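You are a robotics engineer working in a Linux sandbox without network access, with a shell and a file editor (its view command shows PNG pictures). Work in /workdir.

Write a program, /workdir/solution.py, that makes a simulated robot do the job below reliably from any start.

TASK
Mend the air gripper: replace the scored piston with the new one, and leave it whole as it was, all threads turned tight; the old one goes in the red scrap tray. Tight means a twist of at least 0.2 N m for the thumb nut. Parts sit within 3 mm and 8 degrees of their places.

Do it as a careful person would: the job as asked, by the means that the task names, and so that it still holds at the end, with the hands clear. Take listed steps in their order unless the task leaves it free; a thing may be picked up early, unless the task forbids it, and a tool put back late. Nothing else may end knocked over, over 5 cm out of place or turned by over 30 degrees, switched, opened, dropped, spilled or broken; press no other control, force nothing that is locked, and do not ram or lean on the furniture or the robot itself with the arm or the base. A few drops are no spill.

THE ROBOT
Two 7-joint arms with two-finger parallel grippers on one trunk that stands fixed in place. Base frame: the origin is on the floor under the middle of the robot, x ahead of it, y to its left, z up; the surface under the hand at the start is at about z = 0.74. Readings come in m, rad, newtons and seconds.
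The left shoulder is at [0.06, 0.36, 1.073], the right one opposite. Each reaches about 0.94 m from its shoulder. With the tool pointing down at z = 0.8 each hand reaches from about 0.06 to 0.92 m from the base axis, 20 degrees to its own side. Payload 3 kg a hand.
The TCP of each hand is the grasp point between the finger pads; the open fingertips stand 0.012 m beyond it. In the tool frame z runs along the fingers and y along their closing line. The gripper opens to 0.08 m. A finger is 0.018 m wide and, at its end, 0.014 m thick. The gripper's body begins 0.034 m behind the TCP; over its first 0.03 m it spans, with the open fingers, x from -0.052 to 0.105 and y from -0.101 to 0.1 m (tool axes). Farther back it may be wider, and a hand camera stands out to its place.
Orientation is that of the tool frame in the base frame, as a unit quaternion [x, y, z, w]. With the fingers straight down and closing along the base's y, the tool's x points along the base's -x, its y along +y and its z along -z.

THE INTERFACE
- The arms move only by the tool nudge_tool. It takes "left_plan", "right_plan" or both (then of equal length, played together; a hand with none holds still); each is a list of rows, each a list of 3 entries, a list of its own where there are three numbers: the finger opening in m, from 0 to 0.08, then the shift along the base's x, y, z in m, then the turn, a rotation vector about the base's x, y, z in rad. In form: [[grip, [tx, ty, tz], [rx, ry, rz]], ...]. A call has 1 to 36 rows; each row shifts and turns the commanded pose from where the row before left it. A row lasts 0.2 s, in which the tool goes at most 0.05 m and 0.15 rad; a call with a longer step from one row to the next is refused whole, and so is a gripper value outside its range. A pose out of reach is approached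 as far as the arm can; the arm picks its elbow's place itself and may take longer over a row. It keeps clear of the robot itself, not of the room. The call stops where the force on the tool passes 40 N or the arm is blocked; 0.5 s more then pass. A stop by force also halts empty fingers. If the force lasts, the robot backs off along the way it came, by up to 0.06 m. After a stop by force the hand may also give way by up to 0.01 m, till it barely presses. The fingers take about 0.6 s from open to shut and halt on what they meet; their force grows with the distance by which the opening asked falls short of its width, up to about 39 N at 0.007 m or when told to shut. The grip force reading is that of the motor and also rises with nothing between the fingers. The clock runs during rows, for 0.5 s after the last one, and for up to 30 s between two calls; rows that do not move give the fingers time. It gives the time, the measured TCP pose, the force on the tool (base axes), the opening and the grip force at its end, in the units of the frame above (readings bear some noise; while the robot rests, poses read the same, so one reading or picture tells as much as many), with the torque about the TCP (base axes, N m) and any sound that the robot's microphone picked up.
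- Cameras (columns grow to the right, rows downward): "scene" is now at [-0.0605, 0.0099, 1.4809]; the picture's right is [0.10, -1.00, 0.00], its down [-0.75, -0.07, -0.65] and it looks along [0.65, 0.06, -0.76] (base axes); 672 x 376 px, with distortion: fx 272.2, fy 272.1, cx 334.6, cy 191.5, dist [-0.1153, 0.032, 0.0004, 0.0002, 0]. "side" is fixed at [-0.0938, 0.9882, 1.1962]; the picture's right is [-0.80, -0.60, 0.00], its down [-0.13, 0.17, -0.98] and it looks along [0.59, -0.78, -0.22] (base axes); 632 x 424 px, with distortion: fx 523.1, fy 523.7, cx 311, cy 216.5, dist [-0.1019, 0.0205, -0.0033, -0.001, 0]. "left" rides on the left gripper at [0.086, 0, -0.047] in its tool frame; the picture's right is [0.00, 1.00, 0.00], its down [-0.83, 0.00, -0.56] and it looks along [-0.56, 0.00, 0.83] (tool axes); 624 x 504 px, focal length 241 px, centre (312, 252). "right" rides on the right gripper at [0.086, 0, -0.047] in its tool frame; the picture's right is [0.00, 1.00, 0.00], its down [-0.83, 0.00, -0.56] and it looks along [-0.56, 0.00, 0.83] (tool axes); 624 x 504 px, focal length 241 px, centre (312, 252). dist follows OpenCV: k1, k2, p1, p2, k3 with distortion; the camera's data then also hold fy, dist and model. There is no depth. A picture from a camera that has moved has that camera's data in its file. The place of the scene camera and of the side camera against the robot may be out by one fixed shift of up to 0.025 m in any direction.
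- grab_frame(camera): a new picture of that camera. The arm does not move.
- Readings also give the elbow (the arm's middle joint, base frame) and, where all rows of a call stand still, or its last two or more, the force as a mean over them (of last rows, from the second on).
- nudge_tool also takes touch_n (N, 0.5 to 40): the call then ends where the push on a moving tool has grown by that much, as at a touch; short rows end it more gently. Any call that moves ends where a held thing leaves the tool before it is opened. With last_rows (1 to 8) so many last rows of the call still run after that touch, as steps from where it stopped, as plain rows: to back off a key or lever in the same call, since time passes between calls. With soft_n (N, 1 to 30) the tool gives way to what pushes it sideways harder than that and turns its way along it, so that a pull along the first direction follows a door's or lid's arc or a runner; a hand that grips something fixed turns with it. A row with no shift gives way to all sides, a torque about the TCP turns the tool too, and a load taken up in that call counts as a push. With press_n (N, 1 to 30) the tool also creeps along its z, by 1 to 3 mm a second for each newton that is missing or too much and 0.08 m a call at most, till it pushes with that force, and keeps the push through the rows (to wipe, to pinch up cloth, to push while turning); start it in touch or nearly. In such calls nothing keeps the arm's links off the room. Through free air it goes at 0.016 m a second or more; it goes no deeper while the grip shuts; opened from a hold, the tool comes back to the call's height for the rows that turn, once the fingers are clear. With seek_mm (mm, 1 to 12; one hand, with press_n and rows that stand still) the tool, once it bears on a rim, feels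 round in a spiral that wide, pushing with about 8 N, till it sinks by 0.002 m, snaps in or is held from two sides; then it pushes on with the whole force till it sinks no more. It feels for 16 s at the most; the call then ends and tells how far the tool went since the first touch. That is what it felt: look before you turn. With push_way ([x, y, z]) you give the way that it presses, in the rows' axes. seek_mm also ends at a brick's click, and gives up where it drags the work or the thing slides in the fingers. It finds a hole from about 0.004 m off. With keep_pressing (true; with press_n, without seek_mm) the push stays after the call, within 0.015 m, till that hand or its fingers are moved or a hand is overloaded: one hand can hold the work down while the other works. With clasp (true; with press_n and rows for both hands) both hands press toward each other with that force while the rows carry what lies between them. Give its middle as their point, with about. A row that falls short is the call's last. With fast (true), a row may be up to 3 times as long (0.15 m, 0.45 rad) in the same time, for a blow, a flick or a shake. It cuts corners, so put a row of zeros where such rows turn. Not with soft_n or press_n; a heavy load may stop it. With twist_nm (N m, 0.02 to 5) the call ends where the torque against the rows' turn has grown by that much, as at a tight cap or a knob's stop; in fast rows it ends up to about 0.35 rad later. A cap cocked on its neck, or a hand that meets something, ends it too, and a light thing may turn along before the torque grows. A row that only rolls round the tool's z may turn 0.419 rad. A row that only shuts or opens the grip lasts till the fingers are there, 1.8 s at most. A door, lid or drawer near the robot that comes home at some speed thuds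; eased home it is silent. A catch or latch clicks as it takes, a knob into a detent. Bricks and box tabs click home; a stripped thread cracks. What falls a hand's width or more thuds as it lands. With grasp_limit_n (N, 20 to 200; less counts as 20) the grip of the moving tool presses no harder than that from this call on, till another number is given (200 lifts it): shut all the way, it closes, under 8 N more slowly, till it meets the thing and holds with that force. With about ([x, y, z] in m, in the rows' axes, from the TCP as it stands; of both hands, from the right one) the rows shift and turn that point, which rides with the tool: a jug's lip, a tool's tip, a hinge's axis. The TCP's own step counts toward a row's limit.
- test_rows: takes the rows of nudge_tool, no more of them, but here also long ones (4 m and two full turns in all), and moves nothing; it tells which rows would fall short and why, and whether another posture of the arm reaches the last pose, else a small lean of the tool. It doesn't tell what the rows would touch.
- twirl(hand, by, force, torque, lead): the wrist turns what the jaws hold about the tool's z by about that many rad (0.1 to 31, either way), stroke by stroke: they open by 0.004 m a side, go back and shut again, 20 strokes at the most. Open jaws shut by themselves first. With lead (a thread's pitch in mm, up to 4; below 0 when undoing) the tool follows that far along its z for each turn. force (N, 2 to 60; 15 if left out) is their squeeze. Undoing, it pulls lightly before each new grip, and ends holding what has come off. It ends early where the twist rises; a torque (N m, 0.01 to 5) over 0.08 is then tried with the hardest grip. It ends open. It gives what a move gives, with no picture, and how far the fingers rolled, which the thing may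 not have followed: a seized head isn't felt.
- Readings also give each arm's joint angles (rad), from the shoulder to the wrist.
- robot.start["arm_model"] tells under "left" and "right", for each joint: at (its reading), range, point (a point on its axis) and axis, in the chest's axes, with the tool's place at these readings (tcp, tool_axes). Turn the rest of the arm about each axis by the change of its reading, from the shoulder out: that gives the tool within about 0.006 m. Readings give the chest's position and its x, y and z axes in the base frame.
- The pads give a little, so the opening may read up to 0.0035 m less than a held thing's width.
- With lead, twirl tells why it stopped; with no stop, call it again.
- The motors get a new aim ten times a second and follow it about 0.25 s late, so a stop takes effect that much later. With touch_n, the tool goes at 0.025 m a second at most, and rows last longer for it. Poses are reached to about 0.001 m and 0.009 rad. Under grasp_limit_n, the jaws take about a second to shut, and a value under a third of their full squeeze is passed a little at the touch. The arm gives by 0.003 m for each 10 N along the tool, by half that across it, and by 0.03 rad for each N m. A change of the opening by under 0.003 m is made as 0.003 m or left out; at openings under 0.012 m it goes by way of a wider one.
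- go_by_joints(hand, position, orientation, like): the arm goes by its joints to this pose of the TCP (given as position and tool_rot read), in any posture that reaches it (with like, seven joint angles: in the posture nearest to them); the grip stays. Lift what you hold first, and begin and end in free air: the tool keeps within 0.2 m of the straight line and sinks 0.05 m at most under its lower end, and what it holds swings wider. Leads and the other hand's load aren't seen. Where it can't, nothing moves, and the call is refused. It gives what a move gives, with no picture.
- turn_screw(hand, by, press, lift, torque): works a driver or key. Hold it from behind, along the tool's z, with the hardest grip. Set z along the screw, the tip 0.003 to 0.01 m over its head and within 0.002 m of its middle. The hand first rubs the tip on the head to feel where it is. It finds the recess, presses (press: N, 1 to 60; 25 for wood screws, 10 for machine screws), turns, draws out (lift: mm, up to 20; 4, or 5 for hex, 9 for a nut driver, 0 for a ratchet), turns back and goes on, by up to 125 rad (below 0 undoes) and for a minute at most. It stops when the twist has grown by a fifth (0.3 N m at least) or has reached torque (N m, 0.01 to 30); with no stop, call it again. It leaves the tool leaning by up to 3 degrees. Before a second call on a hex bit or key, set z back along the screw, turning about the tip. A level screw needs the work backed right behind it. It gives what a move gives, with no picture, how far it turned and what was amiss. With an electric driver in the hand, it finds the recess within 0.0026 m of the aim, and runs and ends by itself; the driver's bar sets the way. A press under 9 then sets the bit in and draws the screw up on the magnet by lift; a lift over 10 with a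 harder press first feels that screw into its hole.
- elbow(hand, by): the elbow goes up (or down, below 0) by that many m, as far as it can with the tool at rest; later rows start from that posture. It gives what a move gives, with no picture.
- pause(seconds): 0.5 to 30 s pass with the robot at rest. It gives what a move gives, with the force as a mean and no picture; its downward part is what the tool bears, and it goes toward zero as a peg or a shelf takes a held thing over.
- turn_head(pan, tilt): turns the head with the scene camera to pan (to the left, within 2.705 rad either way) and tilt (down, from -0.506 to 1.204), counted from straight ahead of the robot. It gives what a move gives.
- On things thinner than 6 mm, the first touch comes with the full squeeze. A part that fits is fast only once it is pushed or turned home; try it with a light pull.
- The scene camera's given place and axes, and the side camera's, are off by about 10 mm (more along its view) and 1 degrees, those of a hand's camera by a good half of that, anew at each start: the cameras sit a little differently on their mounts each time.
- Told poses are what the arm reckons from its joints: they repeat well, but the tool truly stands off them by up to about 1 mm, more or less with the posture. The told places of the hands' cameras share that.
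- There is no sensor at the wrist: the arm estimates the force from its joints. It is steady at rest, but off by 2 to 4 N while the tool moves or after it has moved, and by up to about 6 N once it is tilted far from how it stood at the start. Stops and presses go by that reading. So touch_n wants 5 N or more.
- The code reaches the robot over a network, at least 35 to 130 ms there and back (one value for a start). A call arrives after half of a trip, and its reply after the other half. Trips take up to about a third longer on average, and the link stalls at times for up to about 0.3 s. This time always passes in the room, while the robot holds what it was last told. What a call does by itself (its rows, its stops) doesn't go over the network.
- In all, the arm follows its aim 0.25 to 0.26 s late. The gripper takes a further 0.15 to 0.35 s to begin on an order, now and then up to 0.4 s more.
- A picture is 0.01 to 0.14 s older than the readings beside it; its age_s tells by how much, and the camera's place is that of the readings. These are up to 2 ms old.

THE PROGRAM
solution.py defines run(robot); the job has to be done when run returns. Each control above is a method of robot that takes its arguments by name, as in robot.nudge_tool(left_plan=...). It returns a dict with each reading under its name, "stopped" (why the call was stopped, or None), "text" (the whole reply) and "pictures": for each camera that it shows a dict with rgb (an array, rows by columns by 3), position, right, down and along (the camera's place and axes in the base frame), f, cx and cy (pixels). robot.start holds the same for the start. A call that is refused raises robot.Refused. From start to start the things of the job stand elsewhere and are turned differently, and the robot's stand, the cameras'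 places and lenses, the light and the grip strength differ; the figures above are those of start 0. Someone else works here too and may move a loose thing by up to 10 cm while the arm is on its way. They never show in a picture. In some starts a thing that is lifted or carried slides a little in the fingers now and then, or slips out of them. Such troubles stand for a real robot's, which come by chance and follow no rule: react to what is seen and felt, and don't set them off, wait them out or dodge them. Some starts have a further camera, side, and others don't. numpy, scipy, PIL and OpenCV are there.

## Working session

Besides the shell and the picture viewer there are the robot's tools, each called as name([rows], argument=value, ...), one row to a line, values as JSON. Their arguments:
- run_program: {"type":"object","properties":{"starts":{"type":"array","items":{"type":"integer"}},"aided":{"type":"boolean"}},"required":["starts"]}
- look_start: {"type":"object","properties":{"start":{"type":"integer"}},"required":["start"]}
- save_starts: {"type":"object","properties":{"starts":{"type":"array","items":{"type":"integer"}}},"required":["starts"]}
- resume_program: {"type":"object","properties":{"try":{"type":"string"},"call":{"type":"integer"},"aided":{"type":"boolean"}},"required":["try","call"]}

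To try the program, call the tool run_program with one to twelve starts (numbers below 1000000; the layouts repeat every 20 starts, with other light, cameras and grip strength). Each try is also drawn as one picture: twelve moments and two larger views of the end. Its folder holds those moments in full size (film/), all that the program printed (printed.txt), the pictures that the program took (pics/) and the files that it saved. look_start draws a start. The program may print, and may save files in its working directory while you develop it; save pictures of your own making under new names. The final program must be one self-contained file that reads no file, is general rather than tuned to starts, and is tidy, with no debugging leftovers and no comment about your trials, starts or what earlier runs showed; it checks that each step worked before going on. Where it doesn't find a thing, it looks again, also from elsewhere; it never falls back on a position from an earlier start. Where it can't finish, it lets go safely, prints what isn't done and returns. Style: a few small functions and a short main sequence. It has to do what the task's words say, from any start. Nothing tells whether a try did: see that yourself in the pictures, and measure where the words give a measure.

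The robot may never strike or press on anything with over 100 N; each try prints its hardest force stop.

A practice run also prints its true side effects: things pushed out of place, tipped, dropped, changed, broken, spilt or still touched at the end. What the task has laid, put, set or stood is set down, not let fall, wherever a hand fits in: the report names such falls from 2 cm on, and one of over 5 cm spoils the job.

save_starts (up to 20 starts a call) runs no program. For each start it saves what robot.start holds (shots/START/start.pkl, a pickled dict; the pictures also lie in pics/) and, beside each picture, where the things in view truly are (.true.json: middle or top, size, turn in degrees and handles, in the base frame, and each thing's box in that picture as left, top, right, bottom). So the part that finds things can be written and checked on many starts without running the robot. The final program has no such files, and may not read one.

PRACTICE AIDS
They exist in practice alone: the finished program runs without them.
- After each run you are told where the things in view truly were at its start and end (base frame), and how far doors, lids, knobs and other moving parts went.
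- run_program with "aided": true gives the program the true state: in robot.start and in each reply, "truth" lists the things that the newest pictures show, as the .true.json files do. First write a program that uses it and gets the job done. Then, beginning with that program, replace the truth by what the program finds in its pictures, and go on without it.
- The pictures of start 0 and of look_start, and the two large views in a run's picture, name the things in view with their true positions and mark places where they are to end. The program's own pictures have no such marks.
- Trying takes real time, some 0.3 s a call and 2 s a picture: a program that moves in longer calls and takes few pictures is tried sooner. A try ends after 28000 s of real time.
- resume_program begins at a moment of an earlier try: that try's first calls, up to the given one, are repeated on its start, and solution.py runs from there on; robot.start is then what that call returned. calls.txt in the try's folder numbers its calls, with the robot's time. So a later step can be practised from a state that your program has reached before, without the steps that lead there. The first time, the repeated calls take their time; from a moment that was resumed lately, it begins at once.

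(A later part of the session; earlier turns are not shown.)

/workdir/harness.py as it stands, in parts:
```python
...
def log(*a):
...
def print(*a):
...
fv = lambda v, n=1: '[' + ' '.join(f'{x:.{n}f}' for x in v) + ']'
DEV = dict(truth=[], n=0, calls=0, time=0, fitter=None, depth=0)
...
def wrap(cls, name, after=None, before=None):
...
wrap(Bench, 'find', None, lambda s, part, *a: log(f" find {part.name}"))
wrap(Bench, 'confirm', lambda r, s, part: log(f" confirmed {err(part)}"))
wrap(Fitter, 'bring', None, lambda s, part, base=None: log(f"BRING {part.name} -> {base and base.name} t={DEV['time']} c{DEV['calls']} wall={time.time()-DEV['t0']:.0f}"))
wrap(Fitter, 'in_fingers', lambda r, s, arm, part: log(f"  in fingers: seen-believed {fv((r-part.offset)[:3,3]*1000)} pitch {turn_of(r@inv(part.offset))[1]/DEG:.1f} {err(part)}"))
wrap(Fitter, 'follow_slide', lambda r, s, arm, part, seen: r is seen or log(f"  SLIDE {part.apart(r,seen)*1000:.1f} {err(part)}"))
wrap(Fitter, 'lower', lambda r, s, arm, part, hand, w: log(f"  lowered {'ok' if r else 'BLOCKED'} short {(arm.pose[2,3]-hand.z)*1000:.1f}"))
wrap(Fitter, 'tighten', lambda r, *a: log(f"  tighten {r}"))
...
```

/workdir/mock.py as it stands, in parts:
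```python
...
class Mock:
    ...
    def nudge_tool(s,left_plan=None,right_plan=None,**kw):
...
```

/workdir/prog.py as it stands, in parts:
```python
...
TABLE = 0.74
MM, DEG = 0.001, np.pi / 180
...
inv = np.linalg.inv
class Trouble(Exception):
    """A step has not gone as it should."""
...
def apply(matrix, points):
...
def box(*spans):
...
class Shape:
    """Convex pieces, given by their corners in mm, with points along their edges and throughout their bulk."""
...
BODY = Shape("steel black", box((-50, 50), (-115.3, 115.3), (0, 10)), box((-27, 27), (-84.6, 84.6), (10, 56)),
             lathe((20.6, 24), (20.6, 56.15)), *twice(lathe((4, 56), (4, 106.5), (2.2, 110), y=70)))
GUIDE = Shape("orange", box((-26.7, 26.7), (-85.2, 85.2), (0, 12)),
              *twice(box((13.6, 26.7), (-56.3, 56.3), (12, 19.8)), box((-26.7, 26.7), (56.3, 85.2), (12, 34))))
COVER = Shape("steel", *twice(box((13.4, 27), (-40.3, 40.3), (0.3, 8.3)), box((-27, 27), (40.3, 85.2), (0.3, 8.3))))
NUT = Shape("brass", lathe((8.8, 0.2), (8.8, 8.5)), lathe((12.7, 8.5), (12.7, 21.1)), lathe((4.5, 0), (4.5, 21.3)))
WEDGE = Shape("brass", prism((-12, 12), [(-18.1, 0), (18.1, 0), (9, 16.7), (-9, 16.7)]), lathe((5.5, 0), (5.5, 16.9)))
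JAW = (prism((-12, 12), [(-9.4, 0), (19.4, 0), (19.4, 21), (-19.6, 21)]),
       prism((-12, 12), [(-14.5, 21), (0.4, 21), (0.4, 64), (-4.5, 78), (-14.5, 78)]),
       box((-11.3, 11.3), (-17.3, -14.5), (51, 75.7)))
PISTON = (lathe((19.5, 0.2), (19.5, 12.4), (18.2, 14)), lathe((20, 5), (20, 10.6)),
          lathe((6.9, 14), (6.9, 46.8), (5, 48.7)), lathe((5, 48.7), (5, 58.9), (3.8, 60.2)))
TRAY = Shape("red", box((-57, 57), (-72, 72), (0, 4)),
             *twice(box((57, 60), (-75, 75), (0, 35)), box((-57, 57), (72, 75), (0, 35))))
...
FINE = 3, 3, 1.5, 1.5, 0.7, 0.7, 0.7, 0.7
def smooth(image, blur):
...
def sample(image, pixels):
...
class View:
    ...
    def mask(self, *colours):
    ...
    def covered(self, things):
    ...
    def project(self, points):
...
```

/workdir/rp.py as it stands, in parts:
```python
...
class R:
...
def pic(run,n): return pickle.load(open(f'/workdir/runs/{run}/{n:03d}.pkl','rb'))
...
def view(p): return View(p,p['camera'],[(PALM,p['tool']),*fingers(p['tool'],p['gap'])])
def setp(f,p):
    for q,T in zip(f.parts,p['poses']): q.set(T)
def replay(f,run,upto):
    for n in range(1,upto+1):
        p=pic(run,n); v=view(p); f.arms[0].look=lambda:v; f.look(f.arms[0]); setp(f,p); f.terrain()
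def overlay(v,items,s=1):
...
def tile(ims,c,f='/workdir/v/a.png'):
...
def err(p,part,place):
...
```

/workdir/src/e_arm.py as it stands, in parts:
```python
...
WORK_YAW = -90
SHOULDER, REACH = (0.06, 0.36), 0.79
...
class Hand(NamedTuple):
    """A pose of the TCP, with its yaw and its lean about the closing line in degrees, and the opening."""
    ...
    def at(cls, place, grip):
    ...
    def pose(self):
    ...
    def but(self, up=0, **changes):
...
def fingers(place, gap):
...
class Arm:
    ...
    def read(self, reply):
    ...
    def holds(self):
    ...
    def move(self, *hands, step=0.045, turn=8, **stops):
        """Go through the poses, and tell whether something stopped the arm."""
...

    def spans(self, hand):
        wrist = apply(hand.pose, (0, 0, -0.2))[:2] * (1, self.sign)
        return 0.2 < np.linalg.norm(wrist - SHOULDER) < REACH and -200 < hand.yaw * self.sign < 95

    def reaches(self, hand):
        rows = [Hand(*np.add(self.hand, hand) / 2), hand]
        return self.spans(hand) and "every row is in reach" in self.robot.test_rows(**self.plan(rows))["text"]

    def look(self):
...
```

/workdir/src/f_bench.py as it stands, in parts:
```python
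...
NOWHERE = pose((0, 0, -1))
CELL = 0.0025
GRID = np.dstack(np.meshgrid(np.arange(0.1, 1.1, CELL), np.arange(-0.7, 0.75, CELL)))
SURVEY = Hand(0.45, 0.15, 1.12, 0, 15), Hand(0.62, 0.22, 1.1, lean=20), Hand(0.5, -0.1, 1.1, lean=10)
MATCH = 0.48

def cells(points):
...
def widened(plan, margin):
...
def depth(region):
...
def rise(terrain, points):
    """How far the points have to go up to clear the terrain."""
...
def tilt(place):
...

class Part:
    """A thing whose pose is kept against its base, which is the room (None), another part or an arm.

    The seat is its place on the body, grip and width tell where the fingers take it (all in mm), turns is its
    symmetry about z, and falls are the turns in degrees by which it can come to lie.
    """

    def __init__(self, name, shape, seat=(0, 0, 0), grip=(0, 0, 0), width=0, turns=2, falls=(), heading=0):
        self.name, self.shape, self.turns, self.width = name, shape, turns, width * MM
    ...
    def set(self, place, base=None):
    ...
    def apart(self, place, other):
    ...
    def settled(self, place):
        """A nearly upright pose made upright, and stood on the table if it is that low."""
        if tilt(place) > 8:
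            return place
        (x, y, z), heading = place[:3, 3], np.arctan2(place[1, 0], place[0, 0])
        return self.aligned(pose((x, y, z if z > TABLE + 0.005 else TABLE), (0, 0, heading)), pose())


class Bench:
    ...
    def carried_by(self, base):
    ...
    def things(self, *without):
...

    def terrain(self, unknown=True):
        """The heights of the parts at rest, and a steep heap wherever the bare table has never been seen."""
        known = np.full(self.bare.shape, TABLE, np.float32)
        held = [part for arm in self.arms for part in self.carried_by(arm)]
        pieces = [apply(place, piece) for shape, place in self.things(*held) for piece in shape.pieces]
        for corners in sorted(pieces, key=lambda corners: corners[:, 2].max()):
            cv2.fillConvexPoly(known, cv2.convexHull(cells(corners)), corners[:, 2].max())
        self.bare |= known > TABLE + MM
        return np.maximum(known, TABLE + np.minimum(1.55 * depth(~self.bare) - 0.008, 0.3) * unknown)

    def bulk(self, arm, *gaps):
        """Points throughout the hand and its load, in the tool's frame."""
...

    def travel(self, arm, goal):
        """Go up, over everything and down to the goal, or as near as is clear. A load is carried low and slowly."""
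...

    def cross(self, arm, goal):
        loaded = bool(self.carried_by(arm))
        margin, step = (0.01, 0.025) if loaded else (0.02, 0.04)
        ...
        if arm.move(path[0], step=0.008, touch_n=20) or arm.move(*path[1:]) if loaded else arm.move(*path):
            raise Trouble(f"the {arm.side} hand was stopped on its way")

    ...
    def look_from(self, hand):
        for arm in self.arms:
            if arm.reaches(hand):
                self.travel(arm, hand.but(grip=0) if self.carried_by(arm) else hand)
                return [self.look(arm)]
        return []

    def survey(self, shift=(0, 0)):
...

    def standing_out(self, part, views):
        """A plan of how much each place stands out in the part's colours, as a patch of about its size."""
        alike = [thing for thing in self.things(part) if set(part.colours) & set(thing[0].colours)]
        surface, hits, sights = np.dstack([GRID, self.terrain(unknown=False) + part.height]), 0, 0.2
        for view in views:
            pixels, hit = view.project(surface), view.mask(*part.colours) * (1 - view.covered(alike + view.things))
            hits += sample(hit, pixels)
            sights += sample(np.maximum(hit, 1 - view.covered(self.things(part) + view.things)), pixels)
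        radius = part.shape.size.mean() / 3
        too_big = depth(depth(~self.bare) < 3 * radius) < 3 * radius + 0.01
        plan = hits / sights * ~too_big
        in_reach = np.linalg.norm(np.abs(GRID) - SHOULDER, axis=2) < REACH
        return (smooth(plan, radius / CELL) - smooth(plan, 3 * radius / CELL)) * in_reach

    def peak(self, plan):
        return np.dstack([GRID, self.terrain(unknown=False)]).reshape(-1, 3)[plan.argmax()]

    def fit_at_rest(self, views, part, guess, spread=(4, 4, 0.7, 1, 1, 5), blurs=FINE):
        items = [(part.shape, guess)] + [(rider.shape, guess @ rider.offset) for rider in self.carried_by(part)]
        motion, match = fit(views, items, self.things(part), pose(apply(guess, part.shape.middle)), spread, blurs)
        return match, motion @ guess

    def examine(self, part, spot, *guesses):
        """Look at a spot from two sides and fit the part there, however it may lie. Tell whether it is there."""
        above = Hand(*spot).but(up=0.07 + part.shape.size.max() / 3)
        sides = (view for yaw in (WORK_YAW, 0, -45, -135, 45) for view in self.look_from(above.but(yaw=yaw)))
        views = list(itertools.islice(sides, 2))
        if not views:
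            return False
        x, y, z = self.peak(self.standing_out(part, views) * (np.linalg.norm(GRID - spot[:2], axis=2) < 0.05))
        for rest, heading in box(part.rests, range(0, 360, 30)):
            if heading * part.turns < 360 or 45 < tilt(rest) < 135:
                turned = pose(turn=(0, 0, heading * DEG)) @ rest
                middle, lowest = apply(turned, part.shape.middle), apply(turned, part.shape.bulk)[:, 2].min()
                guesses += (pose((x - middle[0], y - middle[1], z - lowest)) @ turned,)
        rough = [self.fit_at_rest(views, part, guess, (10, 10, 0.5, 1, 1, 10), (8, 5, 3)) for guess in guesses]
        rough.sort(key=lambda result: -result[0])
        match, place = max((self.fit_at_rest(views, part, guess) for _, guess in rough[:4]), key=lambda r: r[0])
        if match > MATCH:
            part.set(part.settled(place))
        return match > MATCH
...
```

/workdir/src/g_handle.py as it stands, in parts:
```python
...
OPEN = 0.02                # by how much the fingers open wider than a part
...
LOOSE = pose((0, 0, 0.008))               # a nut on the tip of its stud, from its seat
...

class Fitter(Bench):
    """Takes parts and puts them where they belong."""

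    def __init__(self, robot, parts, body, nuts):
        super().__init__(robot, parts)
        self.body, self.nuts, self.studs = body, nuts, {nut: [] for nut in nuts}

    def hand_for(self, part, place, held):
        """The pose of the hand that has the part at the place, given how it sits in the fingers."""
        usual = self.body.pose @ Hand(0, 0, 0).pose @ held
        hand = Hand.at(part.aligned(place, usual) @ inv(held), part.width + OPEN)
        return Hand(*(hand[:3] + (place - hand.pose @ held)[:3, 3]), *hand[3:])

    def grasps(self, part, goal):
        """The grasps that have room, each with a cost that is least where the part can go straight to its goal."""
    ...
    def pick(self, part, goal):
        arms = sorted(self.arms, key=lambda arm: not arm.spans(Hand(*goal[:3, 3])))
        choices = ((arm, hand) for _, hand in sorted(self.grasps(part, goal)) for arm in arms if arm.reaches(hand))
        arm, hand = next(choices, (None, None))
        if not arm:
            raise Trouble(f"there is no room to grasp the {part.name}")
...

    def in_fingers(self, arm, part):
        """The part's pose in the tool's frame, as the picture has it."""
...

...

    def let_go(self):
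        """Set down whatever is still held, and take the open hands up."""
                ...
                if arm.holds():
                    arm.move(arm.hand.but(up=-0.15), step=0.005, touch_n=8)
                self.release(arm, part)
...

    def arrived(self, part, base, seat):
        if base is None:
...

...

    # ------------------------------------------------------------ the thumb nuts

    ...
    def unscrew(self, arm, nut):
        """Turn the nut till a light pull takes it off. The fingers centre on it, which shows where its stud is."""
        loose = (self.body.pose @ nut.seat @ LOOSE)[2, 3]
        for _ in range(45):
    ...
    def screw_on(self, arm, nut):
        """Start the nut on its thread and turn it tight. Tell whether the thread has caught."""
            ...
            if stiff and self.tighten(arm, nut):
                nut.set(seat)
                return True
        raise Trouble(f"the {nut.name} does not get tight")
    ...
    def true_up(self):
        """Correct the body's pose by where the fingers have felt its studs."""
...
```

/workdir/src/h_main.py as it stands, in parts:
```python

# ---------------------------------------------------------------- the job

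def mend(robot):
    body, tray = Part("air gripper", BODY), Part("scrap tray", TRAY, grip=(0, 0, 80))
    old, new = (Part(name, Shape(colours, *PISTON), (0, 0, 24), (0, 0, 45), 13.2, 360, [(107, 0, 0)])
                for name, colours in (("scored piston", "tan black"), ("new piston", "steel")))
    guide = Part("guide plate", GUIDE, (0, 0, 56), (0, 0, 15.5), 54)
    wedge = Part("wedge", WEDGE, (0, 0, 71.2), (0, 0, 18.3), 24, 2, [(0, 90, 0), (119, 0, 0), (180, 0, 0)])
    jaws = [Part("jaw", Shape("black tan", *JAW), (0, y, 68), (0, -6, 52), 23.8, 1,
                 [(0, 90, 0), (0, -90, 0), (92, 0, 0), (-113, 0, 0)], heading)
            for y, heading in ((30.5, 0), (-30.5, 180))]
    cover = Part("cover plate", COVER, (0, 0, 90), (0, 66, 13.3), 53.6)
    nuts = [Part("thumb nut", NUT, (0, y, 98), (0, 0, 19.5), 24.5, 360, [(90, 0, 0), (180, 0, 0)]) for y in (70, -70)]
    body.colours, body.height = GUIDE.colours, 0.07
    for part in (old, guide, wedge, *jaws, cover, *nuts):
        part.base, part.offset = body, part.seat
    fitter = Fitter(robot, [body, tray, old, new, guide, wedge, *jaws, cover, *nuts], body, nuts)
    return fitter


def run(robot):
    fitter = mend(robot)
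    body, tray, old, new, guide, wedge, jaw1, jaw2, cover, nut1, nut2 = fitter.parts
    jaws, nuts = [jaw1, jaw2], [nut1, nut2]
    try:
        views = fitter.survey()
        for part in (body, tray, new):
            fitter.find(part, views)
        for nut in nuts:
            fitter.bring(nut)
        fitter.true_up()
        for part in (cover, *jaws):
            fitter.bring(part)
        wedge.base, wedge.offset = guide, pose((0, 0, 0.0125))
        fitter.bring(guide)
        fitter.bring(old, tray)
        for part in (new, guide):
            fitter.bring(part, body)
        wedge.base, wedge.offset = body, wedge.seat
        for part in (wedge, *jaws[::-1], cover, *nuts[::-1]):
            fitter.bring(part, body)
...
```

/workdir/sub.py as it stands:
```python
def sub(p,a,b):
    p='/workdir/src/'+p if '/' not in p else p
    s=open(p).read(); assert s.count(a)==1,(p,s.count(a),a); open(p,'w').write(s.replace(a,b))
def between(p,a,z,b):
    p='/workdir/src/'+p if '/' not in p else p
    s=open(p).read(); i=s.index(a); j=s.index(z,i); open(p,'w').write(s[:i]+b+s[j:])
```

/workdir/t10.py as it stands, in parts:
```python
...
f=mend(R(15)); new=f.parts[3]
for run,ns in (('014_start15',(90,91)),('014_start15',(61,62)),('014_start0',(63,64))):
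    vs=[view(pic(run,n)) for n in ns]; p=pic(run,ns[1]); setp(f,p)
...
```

```bash
cd /workdir && cp -r src src_014 && python3 - <<'EOF'
from sub import *
# ---- arm
sub('e_arm.py','''    def spans(self, hand):''','''    def seek(self):
        """Feel round for the way down, pressing lightly."""
        still = {self.side + "_plan": [[0, [0, 0, 0], [0, 0, 0]]] * 2}
        self.read(self.robot.nudge_tool(**still, press_n=8, seek_mm=3, push_way=[0, 0, -1]))
        self.hand, self.aim = Hand.at(self.pose, 0), self.pose

    def spans(self, hand):''')
sub('e_arm.py','''        return self.spans(hand) and "every row''','''        return "every row''')
# ---- bench
sub('f_bench.py','MATCH = 0.48','FOUND, SURE = 0.42, 0.55  # how well a model has to match, as the best of many guesses and as the only one')
sub('f_bench.py','''pose((x, y, z if z > TABLE + 0.005 else TABLE)''','''pose((x, y, z if z > TABLE + 0.002 else TABLE)''')
between('f_bench.py','    def terrain(','    def bulk(','''    def known(self):
        """The height map of the parts at rest."""
        heights = np.full(self.bare.shape, TABLE, np.float32)
        held = [part for arm in self.arms for part in self.carried_by(arm)]
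        pieces = [apply(place, piece) for shape, place in self.things(*held) for piece in shape.pieces]
        for corners in sorted(pieces, key=lambda corners: corners[:, 2].max()):
            cv2.fillConvexPoly(heights, cv2.convexHull(cells(corners)), corners[:, 2].max())
        return heights

    def terrain(self):
        """The same with a heap wherever the bare table was never seen, and a ramp for the leaflet behind the work."""
        known, (x, y) = self.known(), GRID.transpose(2, 0, 1)
        self.bare |= known > TABLE + MM
        unseen = depth(~self.bare)
        behind = (unseen > 0.07) & (x > 0.5) & (np.abs(y) < 0.35)
        front = (x[behind][::20] - 0.07 + 0.3 * np.abs(y[behind][::20] - y[:, :1])).min(1, keepdims=True, initial=1)
        return np.maximum(known, TABLE + np.minimum(1.55 * np.maximum(unseen - 0.005, x - front), 0.3))

''')
between('f_bench.py','    def travel(','        loaded = ','''    def reaches(self, arm, hand):
        """Tell whether the arm gets to the pose. The other arm goes out of its way first."""
        if not arm.spans(hand):
            return False
        for other in self.arms:
            if other is not arm and not np.allclose(other.hand[:2], other.rest[:2]):
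                self.travel(other, other.rest)
        return arm.reaches(hand)

    def travel(self, arm, goal):
        """Go up, over everything and down to the goal, or as near as is clear. A load is carried low and slowly."""
''')
sub('f_bench.py','hand was stopped on its way','hand was stopped on its way, or has lost its load')
sub('f_bench.py','''            if arm.reaches(hand):
                self.travel(arm, hand.but(grip=0) if self.carried_by(arm) else hand)''','''            if self.reaches(arm, hand):
                self.travel(arm, hand)''')
s=open('src/f_bench.py').read(); s=s[:s.index('    def standing_out(')]+'''    def standing_out(self, part, views):
        """A plan of how much each place stands out in the part's colours, as a patch of about its size."""
        others, radius = self.things(part), part.shape.size.mean() / 3
        alike = [thing for thing in others if set(part.colours) & set(thing[0].colours)]
        surface, hits, sights = np.dstack([GRID, self.known() + part.height]), 0, 0.2
        for view in views:
            pixels, hit = view.project(surface), view.mask(*part.colours) * (1 - view.covered(alike + view.things))
            strange = sample(np.maximum(view.mask("table"), view.covered(others)), pixels) < 0.5
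            small = depth(depth(strange) < 3 * radius) > 3 * radius + 0.005
            hits += small * sample(hit, pixels)
            sights += small * sample(np.maximum(hit, 1 - view.covered(others + view.things)), pixels)
        in_reach = (np.linalg.norm(np.abs(GRID) - SHOULDER, axis=2) < REACH) & (GRID[..., 0] > 0.2)
        return (smooth(hits / sights, radius / CELL) - smooth(hits / sights, 3 * radius / CELL)) * in_reach

    def peak(self, plan):
        return np.dstack([GRID, self.known()]).reshape(-1, 3)[plan.argmax()]

    def fit_at_rest(self, views, part, guess, spread=(4, 4, 1, 1, 1, 5), blurs=FINE):
        items = [(part.shape, guess)] + [(rider.shape, guess @ rider.offset) for rider in self.carried_by(part)]
        motion, match = fit(views, items, self.things(part), pose(apply(guess, part.shape.middle)), spread, blurs)
        return match, motion @ guess

    def fit_anyhow(self, views, part, spot, guesses):
        """Fit the part near the spot in each way that it can stand or lie, and failing that as if it leant."""
        x, y, z = self.peak(self.standing_out(part, views) + 9 * (np.linalg.norm(GRID - spot[:2], axis=2) < 0.05))
        for rest, heading in box(part.rests, range(0, 360, 30)):
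            if heading * part.turns < 360 or 45 < tilt(rest) < 135:
                turned = pose(turn=(0, 0, heading * DEG)) @ rest
                middle, lowest = apply(turned, part.shape.middle), apply(turned, part.shape.bulk)[:, 2].min()
                guesses += (pose((x - middle[0], y - middle[1], z - lowest)) @ turned,)
        fits = []
        for spread in ((10, 10, 0.5, 1, 1, 10), (10, 10, 10, 18, 18, 18)):
            rough = best_first(self.fit_at_rest(views, part, guess, spread, (8, 5, 5, 3)) for guess in guesses)
            fits = best_first(fits + [self.fit_at_rest(views, part, guess, np.multiply(spread, 0.4), blurs)
                                      for _, guess in rough[:3] for blurs in (FINE, FINE[2:])])
            if fits[0][0] > SURE:
                break
        return fits[0]

    def examine(self, part, spot, *expected):
        """Look at a spot from two sides, and tell whether the part is there."""
        above = Hand(*spot).but(up=0.07 + part.shape.size.max() / 3)
        sides = (view for yaw in (0, WORK_YAW, -45, -135, 45) for view in self.look_from(above.but(yaw=yaw)))
        views = list(itertools.islice(sides, 2))
        match, place = self.fit_at_rest(views, part, *expected) if expected else (0, None)
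        if views and (match < SURE or part.apart(place, *expected) > 0.004):
            match, place = self.fit_anyhow(views, part, spot, expected)
        part.set(part.settled(place) if match > FOUND else NOWHERE)
        return match > FOUND

    def find(self, part, views=None):
        """Search the whole bench, from other places each time."""
        for shift in ((0, 0), (-0.08, 0.1), (0.05, -0.1)):
            plan, views = self.standing_out(part, views or self.survey(shift)), None
            for _ in range(3):
                spot = self.peak(plan) + (0, 0, part.height)
                if self.examine(part, spot):
                    return
                plan[np.linalg.norm(GRID - spot[:2], axis=2) < 0.05] = -1
        raise Trouble(f"the {part.name} cannot be found")

    def locate(self, part):
        """See where the part is now: where it was left, or else anywhere."""
        if part.pose is NOWHERE or not self.examine(part, apply(part.pose, part.shape.middle), part.pose):
            self.find(part)
'''
open('src/f_bench.py','w').write(s)
sub('f_bench.py','''class Part:''','''def best_first(fits):
    return sorted(fits, key=lambda result: -result[0])


class Part:''')
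# ---- handling
between('g_handle.py','NUDGES','    def hand_for(','''

class Fitter(Bench):
    """Takes parts and puts them where they belong."""

    def __init__(self, robot, kit):
        super().__init__(robot, kit.parts)
        self.body, self.nuts = kit.body, kit.nuts
        self.studs, self.tight = {nut: [] for nut in kit.nuts}, set()

''')
sub('g_handle.py','''        choices = ((arm, hand) for _, hand in sorted(self.grasps(part, goal)) for arm in arms if arm.reaches(hand))
        arm, hand = next(choices, (None, None))
''','''        choices = ((arm, hand) for _, hand in sorted(self.grasps(part, goal)) for arm in arms)
        arm, hand = next((choice for choice in choices if self.reaches(*choice)), (None, None))
''')
between('g_handle.py','    def in_fingers(','    def let_go(','''    def has_slid(self, arm, part):
        """Look at the part in the fingers. If it has slid or swung there, allow for that."""
        views, others, fits = [self.look(arm)], self.things(part), []
        if not arm.holds():
            raise Trouble(f"the {part.name} has slipped out")
        _, unmoved = fit(views, [(part.shape, part.pose)], others, arm.pose, (0.7, 0.3, 0.7, 0, 0.7, 0), FINE[2:])
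        for swing in range(-40, 41, 10):
            guess = arm.pose @ pose(turn=(0, swing * DEG, 0)) @ part.offset
            motion, match = fit(views, [(part.shape, guess)], others, arm.pose, (3, 0.3, 4, 0, 5, 0))
            fits.append((match, motion @ guess))
        match, place = best_first(fits)[0]
        if match < unmoved + 0.06:
            return False
        part.set(place, arm)
        return True

    def carry(self, arm, part, aim):
        """Carry the part to over the hand's pose that aim() gives, aiming anew after a slide. Gives that pose."""
        for _ in range(3):
            hand = aim()
            if not hand:
                break
            self.travel(arm, hand.but(grip=0))
            if not self.has_slid(arm, part):
                return hand
        return None

    def lower(self, arm, part, hand, within):
        """Go down gently till it touches, and tell whether that was within so much of the hand's height."""
        arm.move(hand.but(up=-within, grip=0), step=0.0016, touch_n=6)
        if not arm.holds():
            raise Trouble(f"the {part.name} has slipped out")
        return arm.pose[2, 3] < hand.z + within

    def insert(self, arm, part, hand):
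        """Lower the part into its seat, feeling for the way where it catches. Tell whether it is down."""
        for _ in range(2):
            if self.lower(arm, part, hand, 0.003):
                return True
            arm.seek()
            hand = hand.but(x=arm.hand.x, y=arm.hand.y)
        return self.lower(arm, part, hand, 0.003)

    def release(self, arm, part):
        part.set(part.settled(part.pose))
        arm.move(arm.hand.but(grip=min(arm.gap + OPEN, 0.08)))

    def put(self, arm, part, base, goal):
        """Put the part in its place, if it sits in the fingers so that it can. Tell whether it is in."""
        def aim():
            hand = self.hand_for(part, goal @ LOOSE if part in self.nuts else goal, part.offset)
            return abs(hand.lean) < (9 if base is self.body else 20) and self.reaches(arm, hand) and hand

        hand = (base is not self.body or arm is self.arms[0]) and self.carry(arm, part, aim)
        if hand and base is not self.body:
            return self.lower(arm, part, hand, 0.01)
        return hand and self.insert(arm, part, hand) and (part not in self.nuts or self.screw_on(arm, part))

    def free_spot(self, arm, part, goal):
        """The pose of the hand that stands the part on the bare table near its goal, as upright as it can."""
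        upright, bulk = self.hand_for(part, goal, part.offset), self.bulk(arm, min(arm.gap + OPEN, 0.08))
        for lean in np.linspace(np.clip(upright.lean, -40, 50), 0, 20):
            hand = Hand(0, 0, 0, np.clip(upright.yaw, -135 if arm.sign > 0 else -90, 0), lean, 0)
            points = apply(hand.pose, bulk)
            if points[:, 2].argmin() >= len(bulk) - len(part.shape.bulk):
                break
        height, terrain = TABLE - points[:, 2].min(), widened(self.terrain(), 0.02 if lean == upright.lean else 0.05)
        spots = GRID[::4, ::4].reshape(-1, 2)
        spots = spots[spots[:, 0] < self.body.pose[0, 3]]
        for x, y in spots[np.argsort(np.linalg.norm(spots + (hand.pose @ part.offset - goal)[:2, 3], axis=1))]:
            hand = hand.but(x=x, y=y, z=height)
            if rise(terrain, points + hand[:3]) < MM and self.reaches(arm, hand):
                return hand
        raise Trouble(f"there is no room to put the {part.name} down")

    def set_down(self, arm, part, goal):
        hand = self.carry(arm, part, lambda: self.free_spot(arm, part, goal))
        if not hand or not self.lower(arm, part, hand, 0.01):
            raise Trouble(f"the {part.name} could not be set down as planned")

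''')
sub('g_handle.py','arm.move(arm.hand.but(up=-0.15), step=0.005, touch_n=8)','arm.move(arm.hand.but(up=-0.15), step=0.002, touch_n=6)')
between('g_handle.py','    def arrived(','    # ------------------------------------------------------------ the thumb','''    def arrived(self, part, base):
        if base is None:
            return tilt(part.pose) < 8 and part.pose[2, 3] < TABLE + 0.005
        if base is self.body:
            loose = part in self.nuts and part not in self.tight
            return part.apart(part.pose, base.pose @ part.seat) < 0.0025 and not loose
        return (np.abs(apply(inv(base.pose) @ part.pose, part.shape.middle)) < base.shape.size / (2, 2, 0.9)).all()

    def bring(self, part, base=None):
        """Get a part into its seat on the body, into the tray or, with no base, onto the table."""
        for _ in range(8):
            try:
                goal = self.body.pose @ part.seat
                if base not in (None, self.body):
                    self.locate(base)
                    goal = base.pose @ pose((0, 0, 0.004))
                self.locate(part)
                if self.arrived(part, base):
                    return
                arm = self.pick(part, goal)
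                if not (base and self.put(arm, part, base, goal)):
                    self.set_down(arm, part, goal)
                self.release(arm, part)
            except Trouble as trouble:
                print(f"Trying again: {trouble}.")
                self.let_go()
        raise Trouble(f"the {part.name} is not in its place")

''')
sub('g_handle.py','''        loose = (self.body''','''        self.tight.discard(nut)
        loose = (self.body''')
sub('g_handle.py','''                nut.set(seat)
''','''                self.tight.add(nut)
                nut.set(seat)
''')
open('src/h_main.py','w').write('''

# ---------------------------------------------------------------- the job

class Kit:
    """The parts of the job, as they stand at first."""

    def __init__(self):
        self.body, self.tray = Part("air gripper", BODY), Part("scrap tray", TRAY)
        self.body.colours, self.body.height = GUIDE.colours, 0.07
        self.old, self.new = (Part(name, Shape(colours, *PISTON), (0, 0, 24), (0, 0, 45), 13.2, 360, [(107, 0, 0)])
                              for name, colours in (("scored piston", "tan black"), ("new piston", "steel")))
        self.guide = Part("guide plate", GUIDE, (0, 0, 56), (0, 0, 15.5), 54)
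        self.wedge = Part("wedge", WEDGE, (0, 0, 71.2), (0, 0, 18.3), 24, 2, [(0, 90, 0), (119, 0, 0), (180, 0, 0)])
        self.jaws = [Part("jaw", Shape("black tan", *JAW), (0, y, 68), (0, -6, 52), 23.8, 1,
                          [(0, 90, 0), (0, -90, 0), (92, 0, 0), (-113, 0, 0)], heading)
                     for y, heading in ((30.5, 0), (-30.5, 180))]
        self.cover = Part("cover plate", COVER, (0, 0, 90), (0, 66, 13.3), 53.6)
        self.nuts = [Part("thumb nut", NUT, (0, y, 98), (0, 0, 19.5), 24.5, 360, [(90, 0, 0), (180, 0, 0)])
                     for y in (70, -70)]
        self.parts = [self.body, self.tray, self.new, self.old, self.guide, self.wedge, *self.jaws, self.cover,
                      *self.nuts]
        for part in self.parts[3:]:
            part.base, part.offset = self.body, part.seat


def take_apart(fitter, kit):
    for nut in kit.nuts:
        fitter.bring(nut)
    fitter.true_up()
    for part in (kit.cover, *kit.jaws):
        fitter.bring(part)
    kit.wedge.base, kit.wedge.offset = kit.guide, pose((0, 0, 0.0125))  # the guide plate lifts the wedge off the rod
    fitter.bring(kit.guide)


def build_up(fitter, kit):
    for part in (kit.new, kit.guide):
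        fitter.bring(part, kit.body)
    kit.wedge.base, kit.wedge.offset = kit.body, kit.wedge.seat
    for part in (kit.wedge, *kit.jaws[::-1], kit.cover, *kit.nuts[::-1]):
        fitter.bring(part, kit.body)


def run(robot):
    kit = Kit()
    fitter = Fitter(robot, kit)
    try:
        views = fitter.survey()
        for part in (kit.body, kit.tray, kit.new):
            fitter.find(part, views)
        take_apart(fitter, kit)
        fitter.bring(kit.old, kit.tray)
        build_up(fitter, kit)
    except Trouble as trouble:
        print(f"The air gripper is not mended: {trouble}.")
        fitter.let_go()
    for arm in fitter.arms:
        fitter.travel(arm, arm.rest)
''')
# harness
sub('/workdir/harness.py',"wrap(Bench, 'confirm', lambda r, s, part: log(f\" confirmed {err(part)}\"))\n","wrap(Bench, 'fit_anyhow', lambda r, s, views, part, *a: log(f\"  anyhow {r[0]:.2f} {err(part, r[1])}\"))\n")
between('/workdir/harness.py',"wrap(Fitter, 'in_fingers'","wrap(Fitter, 'lower'",'''wrap(Fitter, 'has_slid', lambda r, s, arm, part: log(f"  hold {'SLID' if r else 'ok'} {DEV['fits'][-10]:.2f} vs {max(DEV['fits'][-9:]):.2f} by {part.apart(part.pose, arm.pose @ DEV['off'])*1000:.1f} {err(part)}"), lambda s, arm, part: DEV.update(off=part.offset))
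wrap(Arm, 'seek', lambda r, arm: log(f"  SEEK to {fv(arm.pose[:3,3]*1000)} {str(DEV['last']['stopped'])[:110]}"))
DEV['fits'] = []
_fit = fit
def fit(*a, **k):
    r = _fit(*a, **k); DEV['fits'].append(r[1]); return r
''')
sub('/workdir/rp.py','def setp(f,p):\n    for q,T in zip(f.parts,p[\'poses\']): q.set(T)','''def mend(r): return Fitter(r,Kit())
def setp(f,p,old=False):
    P=list(p['poses'])
    if old: P[2],P[3]=P[3],P[2]
    for q,T in zip(f.parts,P): q.set(T)''')
sub('/workdir/rp.py','setp(f,p); f.terrain()',"setp(f,p,run[:3]=='014'); f.terrain()")
EOF
python3 build.py; cat > t11.py <<'EOF'
from rp import *
f=mend(R(15)); new=f.parts[2]
for run,ns,sp in (('014_start15',(90,91),(350,-69,787)),('014_start15',(61,62),(570,295,775)),('014_start0',(63,64),(570,-15,781)),('014_start0',(68,69),(571,-76,772))):
    vs=[view(pic(run,n)) for n in ns]; p=pic(run,ns[1]); setp(f,p,1)
    t=time.time(); m,P=f.fit_anyhow(vs,new,np.array(sp)/1000,()); print(run,ns,round(m,2),err(p,new,P),tilt(P),round(time.time()-t,1))
f=mend(R(15)); run='014_start15'; replay(f,run,94); new=f.parts[2]
vs=[view(pic(run,n)) for n in (92,93,94)]
plan=f.standing_out(new,vs); print(f.peak(plan),plan.max())
im=np.dstack([f.bare*120,np.clip(plan*600,0,255),(f.terrain()-TABLE)*600]).astype(np.uint8)
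ims=[im.transpose(1,0,2)[::-1,::-1]]
for s in (0,6,15):
    f=mend(R(s)); run=f'014_start{s}'; replay(f,run,3); vs=[view(pic(run,n)) for n in (1,2,3)]
    pl=[f.standing_out(f.parts[0],vs)]; T0=f.terrain(); replay(f,run,6)
    pl+=[f.standing_out(q,vs) for q in f.parts[1:3]]
    print(s,[(f.peak(p).round(3).tolist(),round(float(p.max()),2)) for p in pl])
    ims.append(np.dstack([f.bare*120,np.clip(pl[2]*600,0,255),(f.terrain()-TABLE)*800]).astype(np.uint8).transpose(1,0,2)[::-1,::-1])
tile(ims,2)
EOF
timeout 550 python3 t11.py
```

```text
865 lines; longest 119
014_start15 (90, 91) 0.5 (array([ 0.49, -0.87, -0.51]), 108) 107.46233077587051 4.9
014_start15 (61, 62) 0.53 (array([ 0.46, -0.61, -0.16]), 108) 107.53527739590925 4.8
014_start0 (63, 64) 0.53 (array([ 0.66,  0.29, -1.57]), 108) 105.89105808530185 5.0
014_start0 (68, 69) 0.5 (array([ 21.75, -20.79, -12.72]), 77) 94.05941491526725 4.5
[ 0.35 -0.1   0.74] 0.21161443
0 [([0.545, 0.155, 0.838], 0.03), ([0.565, -0.195, 0.74], 0.6), ([0.655, 0.167, 0.74], 0.39)]
6 [([0.615, 0.025, 0.859], 0.04), ([0.615, -0.395, 0.74], 0.58), ([0.438, 0.032, 0.74], 0.44)]
15 [([0.553, 0.097, 0.838], 0.02), ([0.563, -0.298, 0.74], 0.6), ([0.423, 0.057, 0.74], 0.47)]
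```

View /workdir/v/a.png

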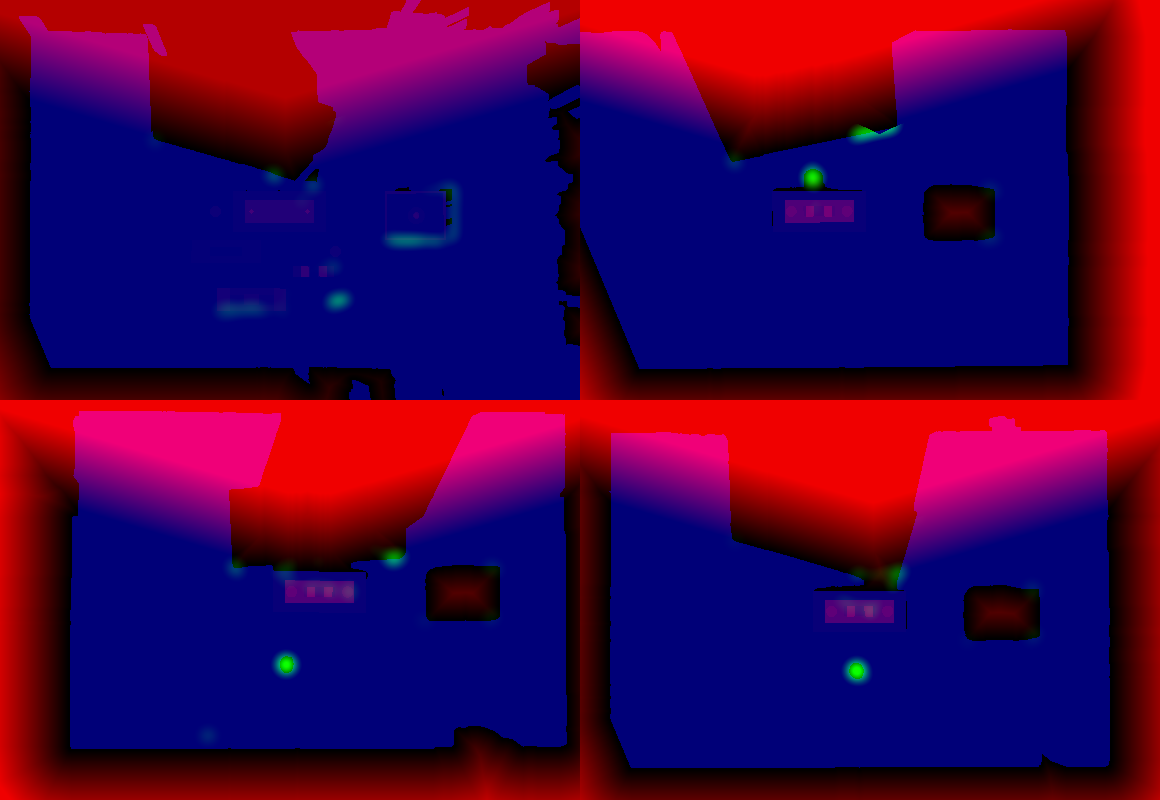

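```bash
cd /workdir && cat t5.py; cat > t12.py <<'EOF'
from rp import *
f=mend(R(15)); new=f.parts[2]; run='014_start0'
vs=[view(pic(run,n)) for n in (68,69)]; p=pic(run,69); setp(f,p,1)
m,P=f.fit_anyhow(vs,new,np.array((571,-76,772))/1000,()); ims=[]
for v in vs:
    o=overlay(v,[(new.shape,P)],3); c=(v.project(P[:3,3])*3).astype(int); c=np.array(o.shape[1::-1])-c
    ims.append(o[max(c[1]-250,0):c[1]+250,max(c[0]-310,0):c[0]+310])
tile(ims,2)
EOF
timeout 300 python3 t12.py
```

```text
from prog import *
import data as dt, pickle, time, sys
np.set_printoptions(precision=2,suppress=True,linewidth=200)
class R:
    def __init__(s,n): s.start=pickle.load(open(f'shots/{n}/start.pkl','rb'))
def mk(f,p):
    a=f.arms[0]; v=View(p,p['tool']@a.mount,[(PALM,p['tool']),*fingers(p['tool'],p['gap'])]); a.look=lambda:v; return f.look(a)
if __name__=='__main__':
  for s in dt.S:
    t0=time.time(); f=mend(R(s)); body,tray,old,new=f.parts[:4]
    ps=dt.load(s,'00[1234]*'); views=[mk(f,p) for p in ps]; tr={t['name']:t['centre'] for p in ps[::-1] for t in p['truth'] if 'centre' in t}
    out=[]
    for part,n,vs in ((body,'cover plate',views[:1]),(tray,'red scrap tray',views[:1]),(new,'new piston',views)):
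        pl=f.standing_out(part,vs); r=[]; sp0=f.peak(pl)
        for k in range(2):
            sp=f.peak(pl); r.append(f"{pl.max():.2f} d={np.linalg.norm(sp[:2]-tr.get(n,[0,0])[:2])*1000:.0f}"); pl[np.linalg.norm(GRID-sp[:2],axis=2)<0.05]=-1
        out.append(', '.join(r))
        if part is body:
            f.look_from=lambda h,it=iter(views[1:3]):[next(it)]
            t1=time.time(); ok=f.examine(body,sp0); out.append(f"{ok} {(body.pose[:2,3]-dt.getG(s))*1000} {turn_of(body.pose)[2]/DEG:.1f} {time.time()-t1:.1f}s")
            body.set(pose((*dt.getG(s),TABLE)))
    print(s,' | '.join(out),round(time.time()-t0,1))
```

View /workdir/v/a.png

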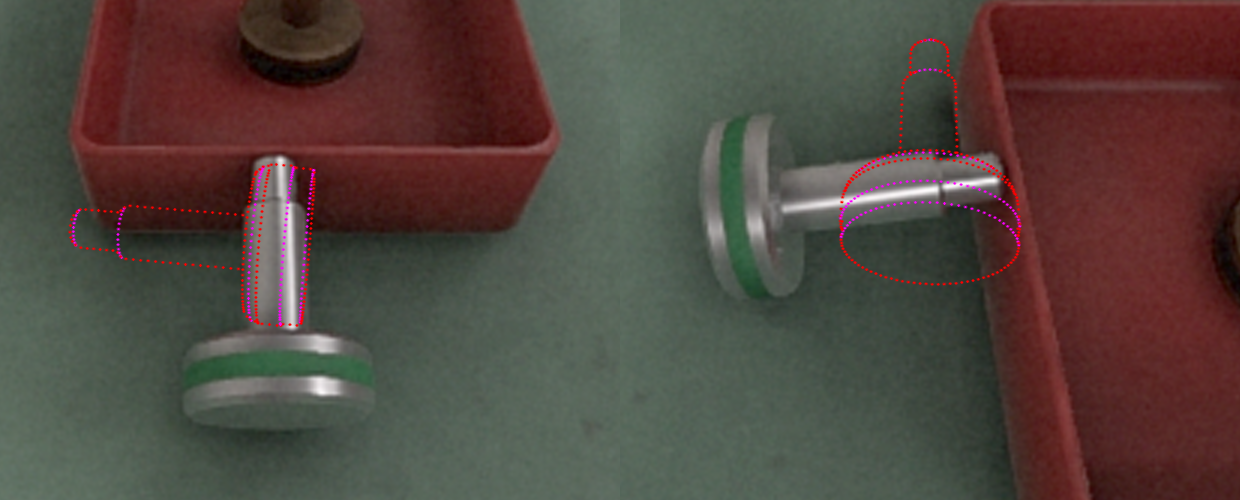

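```bash
cd /workdir && cat > t12.py <<'EOF'
from rp import *
f=mend(R(15)); new=f.parts[2]; run='014_start0'
vs=[view(pic(run,n)) for n in (68,69)]; p=pic(run,69); setp(f,p,1)
T=pose((0.570,-0.086,0.766))@pose(turn=(77*DEG,0,0))@pose((0,0,-.03))
for bl in (FINE,(8,8),(5,5),(3,3)):
    m,P=f.fit_at_rest(vs,new,T,(1,1,1,2,2,2),bl); print(bl,round(m,2),err(p,new,P),tilt(P))
o=f.fit_at_rest
def spy(v,q,g,sp,bl):
    m,P=o(v,q,g,sp,bl); print(np.round(sp),len(bl),round(m,2),err(p,new,g)[0],err(p,new,P)[0],round(tilt(P)),round(np.degrees(np.arctan2(P[1,2],P[0,2])))); return m,P
f.fit_at_rest=spy
f.fit_anyhow(vs,new,np.array((571,-76,772))/1000,())
EOF
timeout 300 python3 t12.py
```

```text
(3, 3, 1.5, 1.5, 0.7, 0.7, 0.7, 0.7) 0.6 (array([ 0.23,  0.22, -0.97]), 77) 76.28799136943535
(8, 8) 0.51 (array([ 0.16, -0.39,  0.31]), 77) 76.90696414327023
(5, 5) 0.58 (array([0.13, 0.35, 0.2 ]), 77) 75.51854300636758
(3, 3) 0.63 (array([ 0.3 ,  0.58, -0.06]), 77) 77.2425723062181
[10. 10.  0.  1.  1. 10.] 4 0.45 [ 5.  -4.   3.8] [1.15 7.06 3.7 ] 0 55
[10. 10.  0.  1.  1. 10.] 4 0.49 [  5.    -3.81 -12.5 ] [  7.29   5.84 -12.48] 106 -80
[10. 10.  0.  1.  1. 10.] 4 0.54 [  4.9   -3.83 -12.5 ] [  5.34 -21.09 -12.77] 107 -45
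[10. 10.  0.  1.  1. 10.] 4 0.62 [  4.83  -3.9  -12.5 ] [ 15.49 -21.69 -13.05] 107 -19
[10. 10.  0.  1.  1. 10.] 4 0.6 [  4.81  -4.   -12.5 ] [ 16.66 -19.62 -12.52] 106 -15
[10. 10.  0.  1.  1. 10.] 4 0.53 [  4.83  -4.1  -12.5 ] [ 16.21 -13.58 -12.45] 107 2
[10. 10.  0.  1.  1. 10.] 4 0.47 [  4.9   -4.17 -12.5 ] [  0.47  -1.46 -12.33] 107 60
[10. 10.  0.  1.  1. 10.] 4 0.48 [  5.    -4.19 -12.5 ] [  8.82  -3.66 -12.43] 107 96
[10. 10.  0.  1.  1. 10.] 4 0.48 [  5.1   -4.17 -12.5 ] [  7.7   -3.58 -12.48] 107 98
[10. 10.  0.  1.  1. 10.] 4 0.56 [  5.17  -4.1  -12.5 ] [-17.4  -11.64 -13.52] 107 -177
[10. 10.  0.  1.  1. 10.] 4 0.56 [  5.19  -4.   -12.5 ] [-16.47 -12.9  -12.15] 108 -169
[10. 10.  0.  1.  1. 10.] 4 0.56 [  5.17  -3.9  -12.5 ] [-16.14 -13.1  -12.59] 107 -166
[10. 10.  0.  1.  1. 10.] 4 0.51 [  5.1   -3.83 -12.5 ] [ -4.58 -24.76 -12.77] 108 -132
[4. 4. 0. 0. 0. 4.] 8 0.48 [ 15.49 -21.69 -13.05] [ 14.88 -24.88 -13.05] 106 -18
[4. 4. 0. 0. 0. 4.] 6 0.48 [ 15.49 -21.69 -13.05] [ 14.9  -24.97 -13.11] 106 -18
[4. 4. 0. 0. 0. 4.] 8 0.48 [ 16.66 -19.62 -12.52] [ 15.47 -23.53 -12.57] 106 -15
[4. 4. 0. 0. 0. 4.] 6 0.47 [ 16.66 -19.62 -12.52] [ 15.07 -23.85 -12.56] 106 -16
[4. 4. 0. 0. 0. 4.] 8 0.45 [-16.47 -12.9  -12.15] [-15.42 -13.07 -12.2 ] 108 -170
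[4. 4. 0. 0. 0. 4.] 6 0.45 [-16.47 -12.9  -12.15] [-15.44 -14.77 -12.11] 108 -167
[10 10 10 18 18 18] 4 0.49 [ 5.  -4.   3.8] [-0.06  1.64 -2.34] 10 -92
[10 10 10 18 18 18] 4 0.54 [  5.    -3.81 -12.5 ] [-10.67 -25.98 -16.18] 122 -141
[10 10 10 18 18 18] 4 0.59 [  4.9   -3.83 -12.5 ] [  5.88 -21.47 -17.47] 119 -42
[10 10 10 18 18 18] 4 0.66 [  4.83  -3.9  -12.5 ] [ 21.29 -22.14 -14.2 ] 94 -12
[10 10 10 18 18 18] 4 0.58 [  4.81  -4.   -12.5 ] [ 22.   -16.13  -8.67] 88 -10
[10 10 10 18 18 18] 4 0.49 [  4.83  -4.1  -12.5 ] [  6.75 -11.18 -18.79] 131 -14
[10 10 10 18 18 18] 4 0.46 [  4.9   -4.17 -12.5 ] [  5.32  -2.69 -16.99] 106 68
[10 10 10 18 18 18] 4 0.49 [  5.    -4.19 -12.5 ] [ 10.55  -5.19 -17.45] 105 87
[10 10 10 18 18 18] 4 0.48 [  5.1   -4.17 -12.5 ] [ 10.32  -5.64 -16.68] 103 91
[10 10 10 18 18 18] 4 0.57 [  5.17  -4.1  -12.5 ] [-22.73 -14.01 -10.58] 92 180
[10 10 10 18 18 18] 4 0.56 [  5.19  -4.   -12.5 ] [-12.01 -14.5  -19.78] 117 -165
[10 10 10 18 18 18] 4 0.58 [  5.17  -3.9  -12.5 ] [-15.18 -16.83 -16.96] 111 -170
[10 10 10 18 18 18] 4 0.58 [  5.1   -3.83 -12.5 ] [-12.49 -20.01 -17.28] 118 -158
[4. 4. 4. 7. 7. 7.] 8 0.48 [ 21.29 -22.14 -14.2 ] [ 21.   -23.63 -11.72] 92 -9
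[4. 4. 4. 7. 7. 7.] 6 0.5 [ 21.29 -22.14 -14.2 ] [ 20.93 -23.83 -11.51] 92 -11
[4. 4. 4. 7. 7. 7.] 8 0.47 [  5.88 -21.47 -17.47] [  6.29 -26.47 -17.27] 122 -34
[4. 4. 4. 7. 7. 7.] 6 0.47 [  5.88 -21.47 -17.47] [  4.36 -26.17 -16.33] 127 -35
[4. 4. 4. 7. 7. 7.] 8 0.46 [-12.49 -20.01 -17.28] [-10.72 -20.57 -20.2 ] 119 -161
[4. 4. 4. 7. 7. 7.] 6 0.47 [-12.49 -20.01 -17.28] [-12.76 -18.31 -18.33] 115 -166
```

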